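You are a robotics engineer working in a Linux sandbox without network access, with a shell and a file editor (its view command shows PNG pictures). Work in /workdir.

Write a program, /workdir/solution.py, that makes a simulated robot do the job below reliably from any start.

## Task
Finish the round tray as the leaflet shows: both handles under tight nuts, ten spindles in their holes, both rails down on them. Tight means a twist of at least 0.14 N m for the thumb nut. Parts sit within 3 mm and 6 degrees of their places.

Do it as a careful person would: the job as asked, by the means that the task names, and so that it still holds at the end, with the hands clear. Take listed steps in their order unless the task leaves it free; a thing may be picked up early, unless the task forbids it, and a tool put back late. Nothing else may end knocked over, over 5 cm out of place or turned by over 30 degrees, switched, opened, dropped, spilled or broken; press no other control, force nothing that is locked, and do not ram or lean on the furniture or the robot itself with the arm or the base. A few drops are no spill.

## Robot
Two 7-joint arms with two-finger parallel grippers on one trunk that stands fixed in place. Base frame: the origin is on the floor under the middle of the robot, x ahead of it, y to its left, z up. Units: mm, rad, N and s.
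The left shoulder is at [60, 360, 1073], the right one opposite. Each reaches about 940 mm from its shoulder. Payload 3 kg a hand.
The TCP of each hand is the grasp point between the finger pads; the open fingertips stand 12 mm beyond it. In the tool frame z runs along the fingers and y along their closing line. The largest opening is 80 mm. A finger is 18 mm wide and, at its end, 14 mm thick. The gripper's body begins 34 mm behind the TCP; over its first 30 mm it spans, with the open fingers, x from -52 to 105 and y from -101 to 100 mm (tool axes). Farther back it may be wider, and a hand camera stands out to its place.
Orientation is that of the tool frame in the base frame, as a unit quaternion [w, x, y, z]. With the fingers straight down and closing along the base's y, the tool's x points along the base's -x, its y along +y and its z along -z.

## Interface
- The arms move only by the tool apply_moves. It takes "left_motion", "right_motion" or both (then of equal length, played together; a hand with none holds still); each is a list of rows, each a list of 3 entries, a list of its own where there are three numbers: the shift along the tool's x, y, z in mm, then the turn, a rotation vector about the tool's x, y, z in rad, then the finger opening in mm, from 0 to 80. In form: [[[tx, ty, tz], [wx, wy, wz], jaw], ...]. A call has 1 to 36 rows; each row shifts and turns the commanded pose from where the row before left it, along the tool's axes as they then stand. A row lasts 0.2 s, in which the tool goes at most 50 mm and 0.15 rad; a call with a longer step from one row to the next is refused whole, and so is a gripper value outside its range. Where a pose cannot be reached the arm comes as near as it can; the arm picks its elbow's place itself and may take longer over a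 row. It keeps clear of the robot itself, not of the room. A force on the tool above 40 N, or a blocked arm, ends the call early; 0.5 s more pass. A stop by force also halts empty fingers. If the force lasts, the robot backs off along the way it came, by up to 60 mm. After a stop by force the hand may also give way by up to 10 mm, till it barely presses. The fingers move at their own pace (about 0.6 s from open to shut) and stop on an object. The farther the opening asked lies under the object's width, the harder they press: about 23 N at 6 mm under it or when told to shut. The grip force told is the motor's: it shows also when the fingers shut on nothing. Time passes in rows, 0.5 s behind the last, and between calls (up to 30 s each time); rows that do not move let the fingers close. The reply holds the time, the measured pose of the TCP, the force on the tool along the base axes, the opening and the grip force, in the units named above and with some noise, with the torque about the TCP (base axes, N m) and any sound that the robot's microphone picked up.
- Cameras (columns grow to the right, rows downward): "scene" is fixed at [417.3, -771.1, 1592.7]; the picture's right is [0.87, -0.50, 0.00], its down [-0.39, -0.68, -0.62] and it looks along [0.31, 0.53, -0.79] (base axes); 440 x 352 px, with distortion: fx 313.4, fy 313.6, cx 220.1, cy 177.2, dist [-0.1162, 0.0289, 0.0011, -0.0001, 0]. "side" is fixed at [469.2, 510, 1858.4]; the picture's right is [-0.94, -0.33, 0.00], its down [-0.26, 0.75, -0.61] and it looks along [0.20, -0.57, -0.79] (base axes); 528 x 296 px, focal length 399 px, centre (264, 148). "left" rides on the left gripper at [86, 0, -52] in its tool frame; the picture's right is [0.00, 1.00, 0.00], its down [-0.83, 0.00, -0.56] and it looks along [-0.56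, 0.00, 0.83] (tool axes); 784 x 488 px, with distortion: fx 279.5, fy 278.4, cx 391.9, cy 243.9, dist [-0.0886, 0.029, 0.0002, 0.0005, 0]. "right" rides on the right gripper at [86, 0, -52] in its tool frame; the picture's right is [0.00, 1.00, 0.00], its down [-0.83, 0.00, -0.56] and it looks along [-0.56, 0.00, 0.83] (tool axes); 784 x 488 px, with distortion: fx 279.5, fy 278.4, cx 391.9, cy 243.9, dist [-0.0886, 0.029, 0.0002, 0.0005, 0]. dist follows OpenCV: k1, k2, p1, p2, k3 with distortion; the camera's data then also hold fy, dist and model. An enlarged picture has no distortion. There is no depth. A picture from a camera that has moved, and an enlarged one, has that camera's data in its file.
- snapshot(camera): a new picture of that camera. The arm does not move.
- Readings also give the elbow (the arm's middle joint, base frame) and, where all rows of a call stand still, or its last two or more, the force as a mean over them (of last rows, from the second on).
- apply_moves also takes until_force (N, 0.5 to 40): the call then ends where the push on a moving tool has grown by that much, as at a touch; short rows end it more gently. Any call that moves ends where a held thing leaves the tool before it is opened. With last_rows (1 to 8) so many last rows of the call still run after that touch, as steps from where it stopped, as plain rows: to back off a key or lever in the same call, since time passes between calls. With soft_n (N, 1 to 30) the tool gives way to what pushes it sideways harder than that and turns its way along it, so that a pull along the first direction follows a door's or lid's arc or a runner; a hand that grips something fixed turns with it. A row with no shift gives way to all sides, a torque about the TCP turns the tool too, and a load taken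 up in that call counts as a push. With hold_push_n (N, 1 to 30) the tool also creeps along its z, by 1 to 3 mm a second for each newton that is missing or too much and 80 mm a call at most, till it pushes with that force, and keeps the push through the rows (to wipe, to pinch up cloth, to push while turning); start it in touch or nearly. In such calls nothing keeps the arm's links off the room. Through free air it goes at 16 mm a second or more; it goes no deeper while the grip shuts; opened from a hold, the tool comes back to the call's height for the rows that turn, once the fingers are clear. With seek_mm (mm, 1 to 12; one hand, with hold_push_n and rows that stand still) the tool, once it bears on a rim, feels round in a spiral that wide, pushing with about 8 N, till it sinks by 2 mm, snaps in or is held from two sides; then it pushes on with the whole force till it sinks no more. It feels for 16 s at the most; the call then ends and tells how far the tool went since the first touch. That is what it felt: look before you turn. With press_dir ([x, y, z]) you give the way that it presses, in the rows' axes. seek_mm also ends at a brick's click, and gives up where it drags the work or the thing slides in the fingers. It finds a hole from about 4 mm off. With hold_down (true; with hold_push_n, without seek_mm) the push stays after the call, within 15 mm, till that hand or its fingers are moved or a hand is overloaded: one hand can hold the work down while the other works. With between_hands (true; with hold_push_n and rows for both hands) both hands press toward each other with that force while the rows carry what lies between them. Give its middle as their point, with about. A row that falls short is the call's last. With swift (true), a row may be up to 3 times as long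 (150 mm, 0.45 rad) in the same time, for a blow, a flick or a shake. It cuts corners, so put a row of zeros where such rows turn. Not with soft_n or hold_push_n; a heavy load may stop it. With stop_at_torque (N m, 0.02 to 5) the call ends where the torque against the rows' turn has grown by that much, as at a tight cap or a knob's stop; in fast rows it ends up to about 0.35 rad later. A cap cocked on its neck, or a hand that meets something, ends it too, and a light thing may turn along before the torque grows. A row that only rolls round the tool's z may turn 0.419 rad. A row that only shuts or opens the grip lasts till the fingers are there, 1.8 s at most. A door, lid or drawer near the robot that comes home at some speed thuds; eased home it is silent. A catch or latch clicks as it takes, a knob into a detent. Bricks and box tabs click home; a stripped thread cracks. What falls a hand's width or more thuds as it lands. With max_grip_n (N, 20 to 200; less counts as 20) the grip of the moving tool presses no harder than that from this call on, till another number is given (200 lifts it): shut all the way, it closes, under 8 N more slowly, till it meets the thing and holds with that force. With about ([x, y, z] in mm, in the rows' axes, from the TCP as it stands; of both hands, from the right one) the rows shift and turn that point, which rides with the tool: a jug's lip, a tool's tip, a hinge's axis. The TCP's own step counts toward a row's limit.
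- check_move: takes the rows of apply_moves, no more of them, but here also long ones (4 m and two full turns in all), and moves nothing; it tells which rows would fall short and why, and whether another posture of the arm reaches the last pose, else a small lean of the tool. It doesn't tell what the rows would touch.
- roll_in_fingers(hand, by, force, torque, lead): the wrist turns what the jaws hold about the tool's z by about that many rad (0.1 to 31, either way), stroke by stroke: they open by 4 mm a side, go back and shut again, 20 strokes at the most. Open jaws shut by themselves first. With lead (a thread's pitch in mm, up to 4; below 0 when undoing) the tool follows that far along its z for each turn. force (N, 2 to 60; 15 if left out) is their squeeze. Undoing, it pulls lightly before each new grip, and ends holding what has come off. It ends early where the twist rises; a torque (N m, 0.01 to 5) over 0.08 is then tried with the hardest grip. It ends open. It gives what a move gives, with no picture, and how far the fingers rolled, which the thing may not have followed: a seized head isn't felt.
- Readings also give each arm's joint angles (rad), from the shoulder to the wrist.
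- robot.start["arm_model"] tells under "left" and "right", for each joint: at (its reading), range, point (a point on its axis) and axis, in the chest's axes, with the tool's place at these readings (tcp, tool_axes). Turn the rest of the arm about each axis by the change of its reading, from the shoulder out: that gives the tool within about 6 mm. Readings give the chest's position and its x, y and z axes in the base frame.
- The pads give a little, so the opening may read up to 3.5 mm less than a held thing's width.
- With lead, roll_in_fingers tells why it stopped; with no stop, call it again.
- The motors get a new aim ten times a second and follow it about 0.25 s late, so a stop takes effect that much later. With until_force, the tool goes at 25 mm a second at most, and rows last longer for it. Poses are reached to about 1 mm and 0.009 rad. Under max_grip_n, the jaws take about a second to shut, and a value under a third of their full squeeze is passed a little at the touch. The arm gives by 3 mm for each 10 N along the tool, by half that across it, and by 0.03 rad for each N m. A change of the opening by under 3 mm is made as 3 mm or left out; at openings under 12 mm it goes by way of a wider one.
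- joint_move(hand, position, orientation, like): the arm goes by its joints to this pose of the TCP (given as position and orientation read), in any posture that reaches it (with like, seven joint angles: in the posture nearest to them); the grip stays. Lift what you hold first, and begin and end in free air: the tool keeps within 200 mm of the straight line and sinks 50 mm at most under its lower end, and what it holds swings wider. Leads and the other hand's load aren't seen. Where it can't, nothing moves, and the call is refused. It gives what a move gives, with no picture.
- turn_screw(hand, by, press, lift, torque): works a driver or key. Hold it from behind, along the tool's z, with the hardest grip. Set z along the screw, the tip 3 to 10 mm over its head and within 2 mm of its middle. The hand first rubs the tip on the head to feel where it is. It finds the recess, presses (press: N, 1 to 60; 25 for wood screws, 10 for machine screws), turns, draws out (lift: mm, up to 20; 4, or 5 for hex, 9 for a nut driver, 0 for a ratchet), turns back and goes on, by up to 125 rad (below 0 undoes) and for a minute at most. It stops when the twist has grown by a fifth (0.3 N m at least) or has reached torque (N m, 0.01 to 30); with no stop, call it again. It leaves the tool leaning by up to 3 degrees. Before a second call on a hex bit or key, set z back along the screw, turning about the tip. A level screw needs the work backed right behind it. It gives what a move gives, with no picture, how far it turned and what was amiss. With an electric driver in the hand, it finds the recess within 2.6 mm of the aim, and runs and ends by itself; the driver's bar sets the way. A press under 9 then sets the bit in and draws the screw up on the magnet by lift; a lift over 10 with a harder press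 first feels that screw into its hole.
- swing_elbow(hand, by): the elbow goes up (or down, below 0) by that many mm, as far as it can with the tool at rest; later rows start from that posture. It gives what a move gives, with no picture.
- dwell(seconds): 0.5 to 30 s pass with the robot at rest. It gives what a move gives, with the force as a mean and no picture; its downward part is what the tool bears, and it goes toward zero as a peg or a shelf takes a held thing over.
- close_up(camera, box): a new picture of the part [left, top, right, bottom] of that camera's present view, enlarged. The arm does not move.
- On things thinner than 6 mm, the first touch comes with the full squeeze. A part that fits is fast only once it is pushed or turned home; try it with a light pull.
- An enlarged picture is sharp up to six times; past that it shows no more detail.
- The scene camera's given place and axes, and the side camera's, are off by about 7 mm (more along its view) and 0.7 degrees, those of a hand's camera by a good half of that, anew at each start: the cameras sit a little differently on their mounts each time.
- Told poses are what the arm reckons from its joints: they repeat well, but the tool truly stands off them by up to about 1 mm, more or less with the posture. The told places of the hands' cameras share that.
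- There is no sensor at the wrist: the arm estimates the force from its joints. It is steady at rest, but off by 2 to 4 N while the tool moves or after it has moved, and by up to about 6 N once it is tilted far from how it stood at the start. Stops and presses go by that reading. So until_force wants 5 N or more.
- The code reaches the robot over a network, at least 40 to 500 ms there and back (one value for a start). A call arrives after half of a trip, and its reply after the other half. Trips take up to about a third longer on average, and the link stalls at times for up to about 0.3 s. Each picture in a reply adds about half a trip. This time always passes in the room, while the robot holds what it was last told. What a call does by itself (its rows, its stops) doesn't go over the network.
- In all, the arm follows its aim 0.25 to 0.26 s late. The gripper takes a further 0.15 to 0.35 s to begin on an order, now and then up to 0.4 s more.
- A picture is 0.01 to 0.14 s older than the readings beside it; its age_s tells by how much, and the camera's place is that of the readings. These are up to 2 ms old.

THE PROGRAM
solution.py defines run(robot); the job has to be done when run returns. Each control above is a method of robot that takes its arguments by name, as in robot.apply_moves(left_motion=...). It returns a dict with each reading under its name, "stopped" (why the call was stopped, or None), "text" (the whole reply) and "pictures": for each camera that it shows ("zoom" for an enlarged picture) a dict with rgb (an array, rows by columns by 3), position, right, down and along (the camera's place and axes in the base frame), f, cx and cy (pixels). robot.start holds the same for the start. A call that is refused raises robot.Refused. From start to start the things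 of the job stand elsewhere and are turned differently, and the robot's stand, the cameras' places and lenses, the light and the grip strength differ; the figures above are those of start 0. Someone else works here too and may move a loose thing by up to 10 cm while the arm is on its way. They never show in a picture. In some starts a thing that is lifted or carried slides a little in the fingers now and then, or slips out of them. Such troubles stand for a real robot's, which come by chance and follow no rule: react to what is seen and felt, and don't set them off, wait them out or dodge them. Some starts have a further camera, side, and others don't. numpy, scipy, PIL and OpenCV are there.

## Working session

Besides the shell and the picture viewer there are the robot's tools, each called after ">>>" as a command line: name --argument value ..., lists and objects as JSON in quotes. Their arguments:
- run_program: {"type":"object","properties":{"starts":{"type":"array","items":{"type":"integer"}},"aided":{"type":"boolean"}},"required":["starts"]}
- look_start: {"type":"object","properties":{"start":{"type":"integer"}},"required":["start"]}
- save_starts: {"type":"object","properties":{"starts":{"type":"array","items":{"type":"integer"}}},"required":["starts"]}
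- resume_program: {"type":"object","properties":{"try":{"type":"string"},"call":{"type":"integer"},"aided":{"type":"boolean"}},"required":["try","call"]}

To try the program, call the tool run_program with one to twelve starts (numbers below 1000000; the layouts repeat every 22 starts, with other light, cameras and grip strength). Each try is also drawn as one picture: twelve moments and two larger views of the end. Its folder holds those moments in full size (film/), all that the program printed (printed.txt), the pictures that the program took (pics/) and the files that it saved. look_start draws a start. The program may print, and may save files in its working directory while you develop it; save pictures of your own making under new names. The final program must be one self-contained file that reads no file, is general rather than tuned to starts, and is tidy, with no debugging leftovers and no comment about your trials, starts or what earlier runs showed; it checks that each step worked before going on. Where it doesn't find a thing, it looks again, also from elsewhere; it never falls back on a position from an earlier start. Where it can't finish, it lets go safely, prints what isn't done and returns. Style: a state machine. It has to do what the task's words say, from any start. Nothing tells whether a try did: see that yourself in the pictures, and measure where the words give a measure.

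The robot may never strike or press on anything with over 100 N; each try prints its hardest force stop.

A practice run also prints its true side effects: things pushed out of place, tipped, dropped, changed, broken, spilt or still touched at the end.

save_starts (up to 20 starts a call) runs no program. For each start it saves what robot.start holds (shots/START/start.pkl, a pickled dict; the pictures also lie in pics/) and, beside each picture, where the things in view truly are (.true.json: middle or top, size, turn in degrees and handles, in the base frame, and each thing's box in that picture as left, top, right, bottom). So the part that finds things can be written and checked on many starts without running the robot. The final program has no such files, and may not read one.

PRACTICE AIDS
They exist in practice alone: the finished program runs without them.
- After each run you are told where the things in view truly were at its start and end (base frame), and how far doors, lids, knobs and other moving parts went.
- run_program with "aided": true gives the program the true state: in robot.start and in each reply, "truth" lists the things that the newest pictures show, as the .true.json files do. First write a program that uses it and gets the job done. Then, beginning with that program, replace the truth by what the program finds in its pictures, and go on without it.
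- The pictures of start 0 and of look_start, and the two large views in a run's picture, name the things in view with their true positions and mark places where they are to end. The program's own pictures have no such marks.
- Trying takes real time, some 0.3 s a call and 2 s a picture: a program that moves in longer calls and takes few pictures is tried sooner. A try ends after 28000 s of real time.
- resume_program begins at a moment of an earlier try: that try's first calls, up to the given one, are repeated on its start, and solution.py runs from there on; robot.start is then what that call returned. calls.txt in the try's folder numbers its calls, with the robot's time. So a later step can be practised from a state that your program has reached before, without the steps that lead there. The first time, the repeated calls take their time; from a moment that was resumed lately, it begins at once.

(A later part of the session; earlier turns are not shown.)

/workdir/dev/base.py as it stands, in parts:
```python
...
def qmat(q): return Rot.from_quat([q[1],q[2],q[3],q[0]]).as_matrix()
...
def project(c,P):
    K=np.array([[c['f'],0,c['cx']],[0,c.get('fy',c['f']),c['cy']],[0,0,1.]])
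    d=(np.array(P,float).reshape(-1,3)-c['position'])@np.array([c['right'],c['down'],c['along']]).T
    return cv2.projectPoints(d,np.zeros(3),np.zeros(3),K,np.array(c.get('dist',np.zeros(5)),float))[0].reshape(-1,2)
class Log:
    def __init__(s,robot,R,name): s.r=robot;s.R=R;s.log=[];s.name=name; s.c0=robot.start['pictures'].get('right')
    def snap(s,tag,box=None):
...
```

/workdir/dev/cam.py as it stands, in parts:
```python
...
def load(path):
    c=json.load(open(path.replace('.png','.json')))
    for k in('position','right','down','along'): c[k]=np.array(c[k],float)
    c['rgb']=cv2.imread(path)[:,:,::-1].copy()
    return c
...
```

View /tmp/b.png

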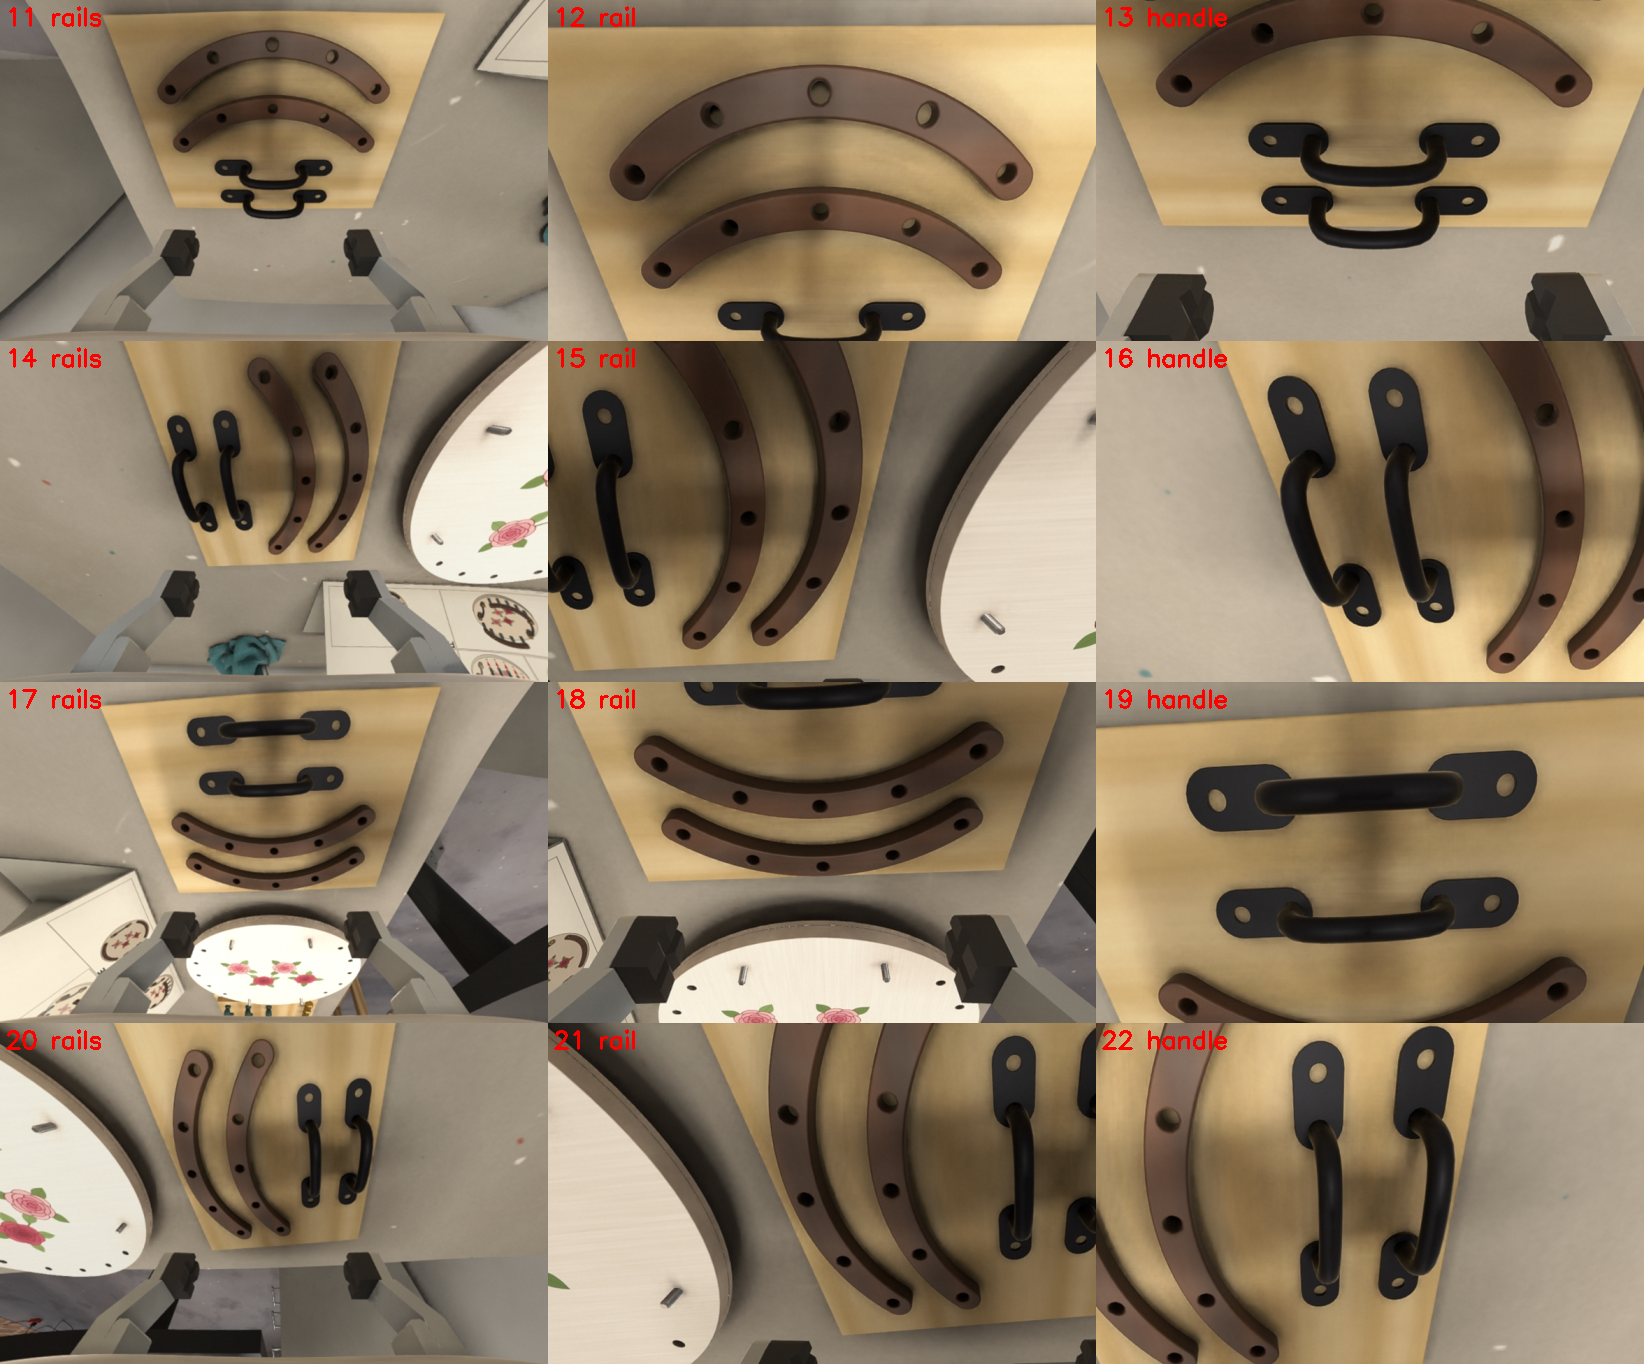

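View /tmp/c.png

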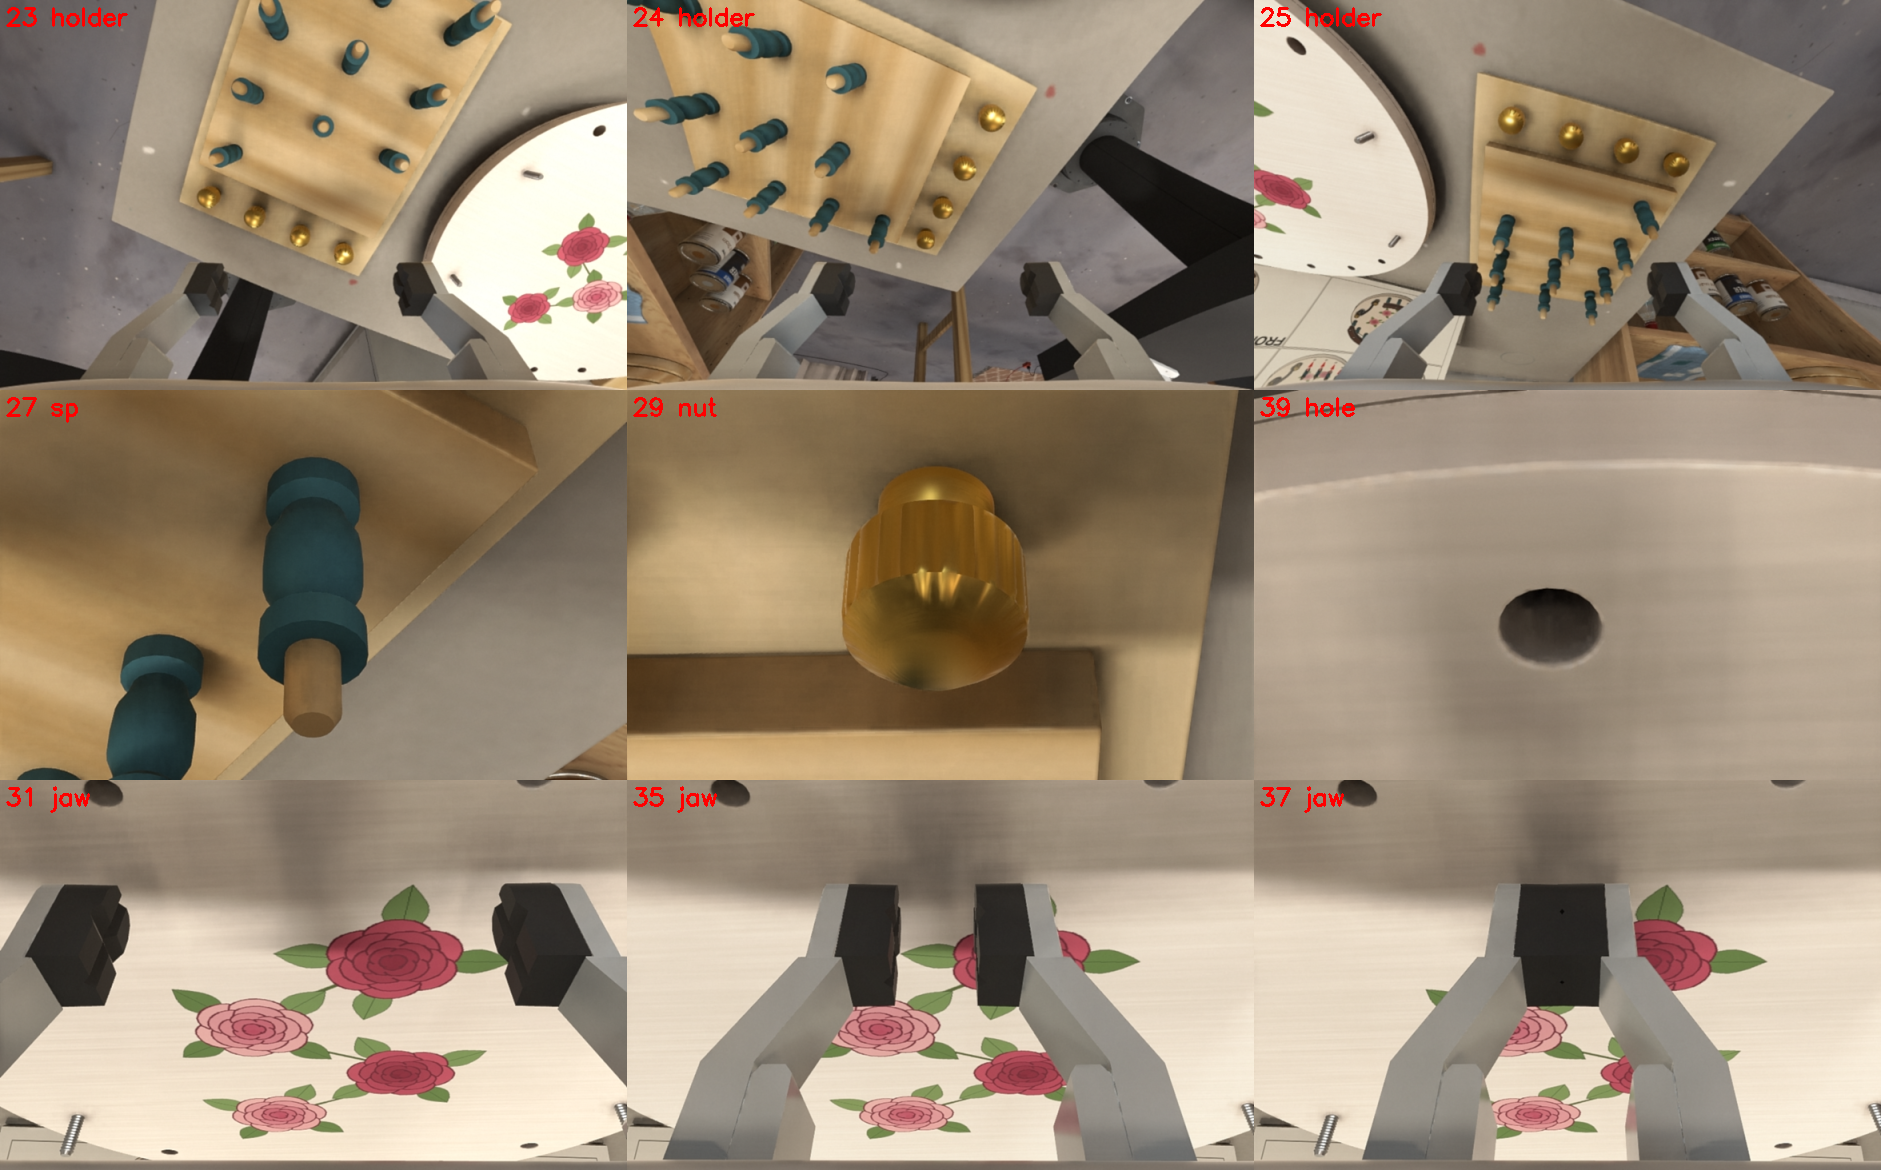

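```bash
cd /workdir; cat > dev/geo1.py <<'E'
import sys; sys.path.insert(0,'dev')
from base import *
from scipy.optimize import least_squares
from scipy.ndimage import map_coordinates
log=pickle.load(open('runs/008_start0/geo0.pkl','rb'))
# nominal mount
for l in log[:4]:
    c=l[1]; R=qmat(l[3]); A=np.array([c['right'],c['down'],c['along']]).T
    print(R.T@(c['position']-l[2]), (R.T@A).round(4).ravel())
def cam(c,m):
    A=np.array([c['right'],c['down'],c['along']]).T
    u,_,vt=np.linalg.svd(A); A=u@vt
    d=dict(c); d['position']=c['position']+A@m[:3]; B=A@Rot.from_rotvec(m[3:]).as_matrix()
    d['right'],d['down'],d['along']=B.T
    return d
def circle_edges(c,P,r,w=3,pol=1,n=32):
    a=np.arange(n)*2*np.pi/n; ring=np.c_[np.cos(a),np.sin(a),0*a]
    uv=project(c,P+r*ring); t=np.roll(uv,-1,0)-np.roll(uv,1,0); nn=np.c_[t[:,1],-t[:,0]]; nn/=np.linalg.norm(nn,axis=1)[:,None]
    nn*=np.sign(((uv-uv.mean(0))*nn).sum(1))[:,None]
    s=np.arange(-w,w+.01,.25); pts=uv[:,None]+s[None,:,None]*nn[:,None]
    g=c['rgb'].astype(float).mean(2); pr=map_coordinates(g,[pts[...,1],pts[...,0]],order=3,mode='nearest')
    d=pol*np.gradient(pr,axis=1); k=d[:,1:-1].argmax(1)+1; i=np.arange(n)
    off=s[k]+0.25*0.5*(d[i,k-1]-d[i,k+1])/(d[i,k-1]-2*d[i,k]+d[i,k+1]-1e-9)
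    ok=(d[i,k]>3)&(uv[:,0]>3)&(uv[:,0]<780)&(uv[:,1]>3)&(uv[:,1]<470)
    return ring[ok],(uv+off[:,None]*nn)[ok],nn[ok]
def blobs(c):
    g=c['rgb'].astype(np.float32).mean(2); bg=cv2.morphologyEx(g,cv2.MORPH_CLOSE,np.ones((25,25)))
    m=((g<0.55*bg)&(bg>120)).astype(np.uint8); n,lab,st,ce=cv2.connectedComponentsWithStats(m)
    return ce[1:][(st[1:,4]>8)&(st[1:,4]<500)]
ang=np.radians([-40,-20,0,20,40,140,160,180,200,220])
def holes(t,Rr,ang): return np.c_[t[0]+Rr*np.cos(ang+t[3]),t[1]+Rr*np.sin(ang+t[3]),0*ang+t[2]]
t0=np.array([757,-256,758,np.radians(3)])
obs=[]
for i in range(11):
    c=log[i][1]; b=blobs(c); uv=project(c,holes(t0,145,ang))
    for j in range(10):
        d=np.linalg.norm(b-uv[j],axis=1)
        if d.min()<14 and 8<uv[j,0]<776 and 8<uv[j,1]<(470 if 300<uv[j,0]<480 else 315): obs.append((i,j,b[d.argmin()]))
def res(x):
    H=holes(x[6:10],145,ang); H[:,:2]+=x[10:].reshape(10,2)
    return np.concatenate([project(cam(log[i][1],x[:6]),H[j])[0]-uv for i,j,uv in obs]+[x[10:]*0.01])
x=np.r_[np.zeros(6),t0,np.zeros(20)]
r=least_squares(res,x,loss='soft_l1',f_scale=0.5); x=r.x
print(len(obs),np.median(abs(r.fun)),x[:3],np.degrees(x[3:6]),x[6:10])
H=holes(x[6:10],145,ang); H[:,:2]+=x[10:].reshape(10,2); ctr=H.mean(0); print(ctr)
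print(np.linalg.norm((H-ctr)[:,:2],axis=1)); a=np.degrees(np.arctan2(*(H-ctr)[:,1::-1].T)); print(a,np.diff(a)%360)
for i in range(11):
    e=[project(cam(log[i][1],x[:6]),H[j])[0]-uv for k,j,uv in obs if k==i]; print(i,len(e),np.median(e,0),np.std(e,0))
pickle.dump((x[:6],H),open('/tmp/mount0.pkl','wb'))
E
python3 dev/geo1.py
```

```text
[ 86.29  -0.84 -51.61] [-0.   -0.83 -0.56  1.   -0.   -0.    0.   -0.56  0.83]
[ 86.69   0.12 -52.32] [-0.   -0.83 -0.56  1.   -0.   -0.   -0.   -0.56  0.83]
[ 86.81   0.18 -52.25] [-0.   -0.83 -0.56  1.   -0.   -0.   -0.   -0.56  0.83]
[ 86.59   0.86 -52.26] [-0.   -0.83 -0.56  1.   -0.   -0.   -0.   -0.56  0.83]
84 0.11131862150230631 [ 3.   -1.12 -0.85] [-0.29 -0.48  0.21] [ 757.64 -255.73  759.07    0.06]
[ 757.64 -255.73  759.07]
[143.28 143.3  143.32 143.33 143.38 143.3  143.29 143.29 143.21 143.23]
[ -36.86  -16.85    3.18   23.19   43.19  143.23  163.19 -176.82 -156.82
 -136.86] [ 20.01  20.03  20.    20.01 100.04  19.96  20.    19.99  19.96]
0 10 [-0.22 -0.07] [0.18 0.11]
1 8 [ 0.05 -0.07] [0.19 0.1 ]
2 8 [0.2  0.09] [0.14 0.12]
3 8 [-0.19  0.14] [0.15 0.09]
4 10 [-0.04 -0.14] [0.06 0.24]
5 8 [0.12 0.07] [0.14 0.23]
6 5 [0.32 0.08] [0.13 0.13]
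7 8 [-0.03 -0.1 ] [0.06 0.05]
8 5 [0.2  0.12] [0.05 0.12]
9 7 [-0.11  0.09] [0.16 0.19]
10 7 [ 0.02 -0.16] [0.08 0.09]
```

```bash
cd /workdir; python3 - <<'E'
import sys; sys.path.insert(0,'dev')
from base import *
np.set_printoptions(precision=4,suppress=True,linewidth=200)
for s in range(22):
    d=pickle.load(open(f'shots/{s}/start.pkl','rb'))
    c=d['pictures']['right']; m=d['arm_model']['right']
    R=np.array(m['tool_axes']).T; A=np.array([c['right'],c['down'],c['along']]).T
    print(s,(R.T@(c['position']-d['right_position'])).round(1),(R.T@A)[:,2],(R.T@A)[:,0],c['f'],c.get('fy'),c['cx'],c['cy'],c.get('dist'),c['rgb'].shape, d['right_joint angles'])
ims=[]
for s in range(22):
    d=pickle.load(open(f'shots/{s}/start.pkl','rb'))
    im=cv2.resize(d['pictures']['right']['rgb'][:,:,::-1],(470,292),interpolation=cv2.INTER_AREA); cv2.putText(im,str(s),(5,25),0,1,(0,255,255),2); ims.append(im)
ims+=[im*0]*2
cv2.imwrite('/tmp/a.png',np.vstack([np.hstack(ims[k:k+4]) for k in range(0,24,4)]))
E
```

```text
0 [ 86.6   0.4 -52.1] [-0.5626  0.0005  0.8268] [-0.0002  1.     -0.0006] 279.5 278.4 391.9 243.9 [-0.0886  0.029   0.0002  0.0005  0.    ] (488, 784, 3) [0.014, -0.518, 0.075, 2.779, 0.051, 0.88, 0.049]
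1 [ 86.4  -0.2 -52.3] [-0.5625 -0.001   0.8269] [0.0003 1.     0.0014] 279.5 278.4 391.9 243.9 [-0.0886  0.029   0.0002  0.0005  0.    ] (488, 784, 3) [0.042, -0.133, 0.08, 2.45, 0.014, 0.824, 0.112]
2 [ 86.1   0.3 -52.2] [-0.5625 -0.0007  0.8268] [0.0009 1.     0.0013] 279.5 278.4 391.9 243.9 [-0.0886  0.029   0.0002  0.0005  0.    ] (488, 784, 3) [0.007, -0.12, 0.059, 2.227, 0.009, 1.035, 0.061]
3 [ 86.5   0.3 -52.1] [-0.5623  0.0004  0.8269] [ 0.0003  1.     -0.0003] 279.5 278.4 391.9 243.9 [-0.0886  0.029   0.0002  0.0005  0.    ] (488, 784, 3) [0.014, -0.257, 0.04, 2.552, 0.014, 0.845, 0.045]
4 [ 85.9   0.  -52.2] [-0.5625  0.0004  0.8268] [ 0.0003  1.     -0.0004] 279.5 278.4 391.9 243.9 [-0.0886  0.029   0.0002  0.0005  0.    ] (488, 784, 3) [0.061, -0.215, 0.079, 2.562, 0.024, 0.792, 0.122]
5 [ 86.6  -0.5 -52.1] [-0.5637 -0.0008  0.8259] [0.     1.     0.0011] 279.5 278.4 391.9 243.9 [-0.0886  0.029   0.0002  0.0005  0.    ] (488, 784, 3) [-0.03, -0.183, 0.021, 2.484, 0.005, 0.841, -0.012]
6 [ 86.7  -0.1 -52.1] [-0.5614  0.0009  0.8275] [ 0.0001  1.     -0.0012] 279.5 278.4 391.9 243.9 [-0.0886  0.029   0.0002  0.0005  0.    ] (488, 784, 3) [-0.169, -0.159, 0.009, 2.34, 0.002, 0.96, -0.162]
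7 [ 86.9  -0.1 -52. ] [-0.5635  0.001   0.8261] [-0.001   1.     -0.0019] 279.5 278.4 391.9 243.9 [-0.0886  0.029   0.0002  0.0005  0.    ] (488, 784, 3) [0.031, -0.433, 0.077, 2.723, 0.045, 0.853, 0.072]
8 [ 86.9  -0.4 -52. ] [-0.5628  0.0014  0.8266] [ 0.001   1.     -0.0011] 279.5 278.4 391.9 243.9 [-0.0886  0.029   0.0002  0.0005  0.    ] (488, 784, 3) [0.051, -0.024, -0.014, 2.218, -0.002, 0.949, 0.038]
9 [ 86.6   0.4 -52.1] [-0.5614  0.0004  0.8275] [-0.0002  1.     -0.0006] 279.5 278.4 391.9 243.9 [-0.0886  0.029   0.0002  0.0005  0.    ] (488, 784, 3) [-0.967, -0.291, 0.016, 2.58, 0.005, 0.852, -0.956]
10 [ 86.7   0.1 -52.3] [-0.5622 -0.0005  0.8269] [-0.0012  1.     -0.0002] 279.5 278.4 391.9 243.9 [-0.0886  0.029   0.0002  0.0005  0.    ] (488, 784, 3) [0.01, -0.126, 0.056, 2.431, 0.009, 0.834, 0.059]
11 [ 86.4  -0.3 -52.4] [-0.563   0.0022  0.8264] [ 0.0018  1.     -0.0014] 279.5 278.4 391.9 243.9 [-0.0886  0.029   0.0002  0.0005  0.    ] (488, 784, 3) [0.047, -0.113, 0.056, 2.297, 0.007, 0.956, 0.098]
12 [ 86.    0.2 -52. ] [-0.562   0.0003  0.8272] [-0.0002  1.     -0.0005] 279.5 278.4 391.9 243.9 [-0.0886  0.029   0.0002  0.0005  0.    ] (488, 784, 3) [-0.052, -0.433, 0.005, 2.498, 0.003, 1.079, -0.049]
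13 [ 86.6   0.1 -52.2] [-0.5626 -0.0007  0.8267] [-0.0002  1.      0.0009] 279.5 278.4 391.9 243.9 [-0.0886  0.029   0.0002  0.0005  0.    ] (488, 784, 3) [0.056, -0.436, 0.084, 2.478, 0.038, 1.098, 0.113]
14 [ 86.2  -0.3 -52.1] [-0.5632 -0.0017  0.8263] [-0.0008  1.      0.0015] 279.5 278.4 391.9 243.9 [-0.0886  0.029   0.0002  0.0005  0.    ] (488, 784, 3) [-0.068, -0.182, 0.002, 2.328, 0.002, 0.993, -0.066]
15 [ 86.6   0.  -52. ] [-0.5639 -0.0004  0.8258] [0.0008 1.     0.001 ] 279.5 278.4 391.9 243.9 [-0.0886  0.029   0.0002  0.0005  0.    ] (488, 784, 3) [-0.007, -0.251, 0.084, 2.445, 0.024, 0.948, 0.061]
16 [ 86.2  -0.6 -52.1] [-0.563   0.0007  0.8265] [-0.0003  1.     -0.0011] 279.5 278.4 391.9 243.9 [-0.0886  0.029   0.0002  0.0005  0.    ] (488, 784, 3) [-0.164, -0.103, 0.021, 2.335, 0.002, 0.909, -0.147]
17 [ 86.4  -0.5 -52.2] [-0.5631 -0.0005  0.8263] [-0.0004  1.      0.0004] 279.5 278.4 391.9 243.9 [-0.0886  0.029   0.0002  0.0005  0.    ] (488, 784, 3) [-0.091, -0.208, -0.003, 2.318, -0.002, 1.031, -0.094]
18 [ 86.6  -0.  -52. ] [-0.5608 -0.0004  0.828 ] [-0.0012  1.     -0.0003] 279.5 278.4 391.9 243.9 [-0.0886  0.029   0.0002  0.0005  0.    ] (488, 784, 3) [-0.133, -0.271, 0.005, 2.344, 0.002, 1.068, -0.129]
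19 [ 86.7   0.  -52.1] [-0.5626 -0.0003  0.8268] [-0.0014  1.     -0.0006] 279.5 278.4 391.9 243.9 [-0.0886  0.029   0.0002  0.0005  0.    ] (488, 784, 3) [0.044, -0.503, 0.073, 2.817, 0.049, 0.829, 0.075]
20 [ 86.8  -0.3 -52.3] [-0.5634  0.001   0.8262] [ 0.0009  1.     -0.0005] 279.5 278.4 391.9 243.9 [-0.0886  0.029   0.0002  0.0005  0.    ] (488, 784, 3) [0.087, -0.443, 0.098, 2.522, 0.049, 1.061, 0.154]
21 [ 86.8   0.1 -52.1] [-0.562   0.0001  0.8272] [-0.0001  1.     -0.0002] 279.5 278.4 391.9 243.9 [-0.0886  0.029   0.0002  0.0005  0.    ] (488, 784, 3) [0.007, 0.009, 0.019, 2.162, 0.0, 0.97, 0.026]
```

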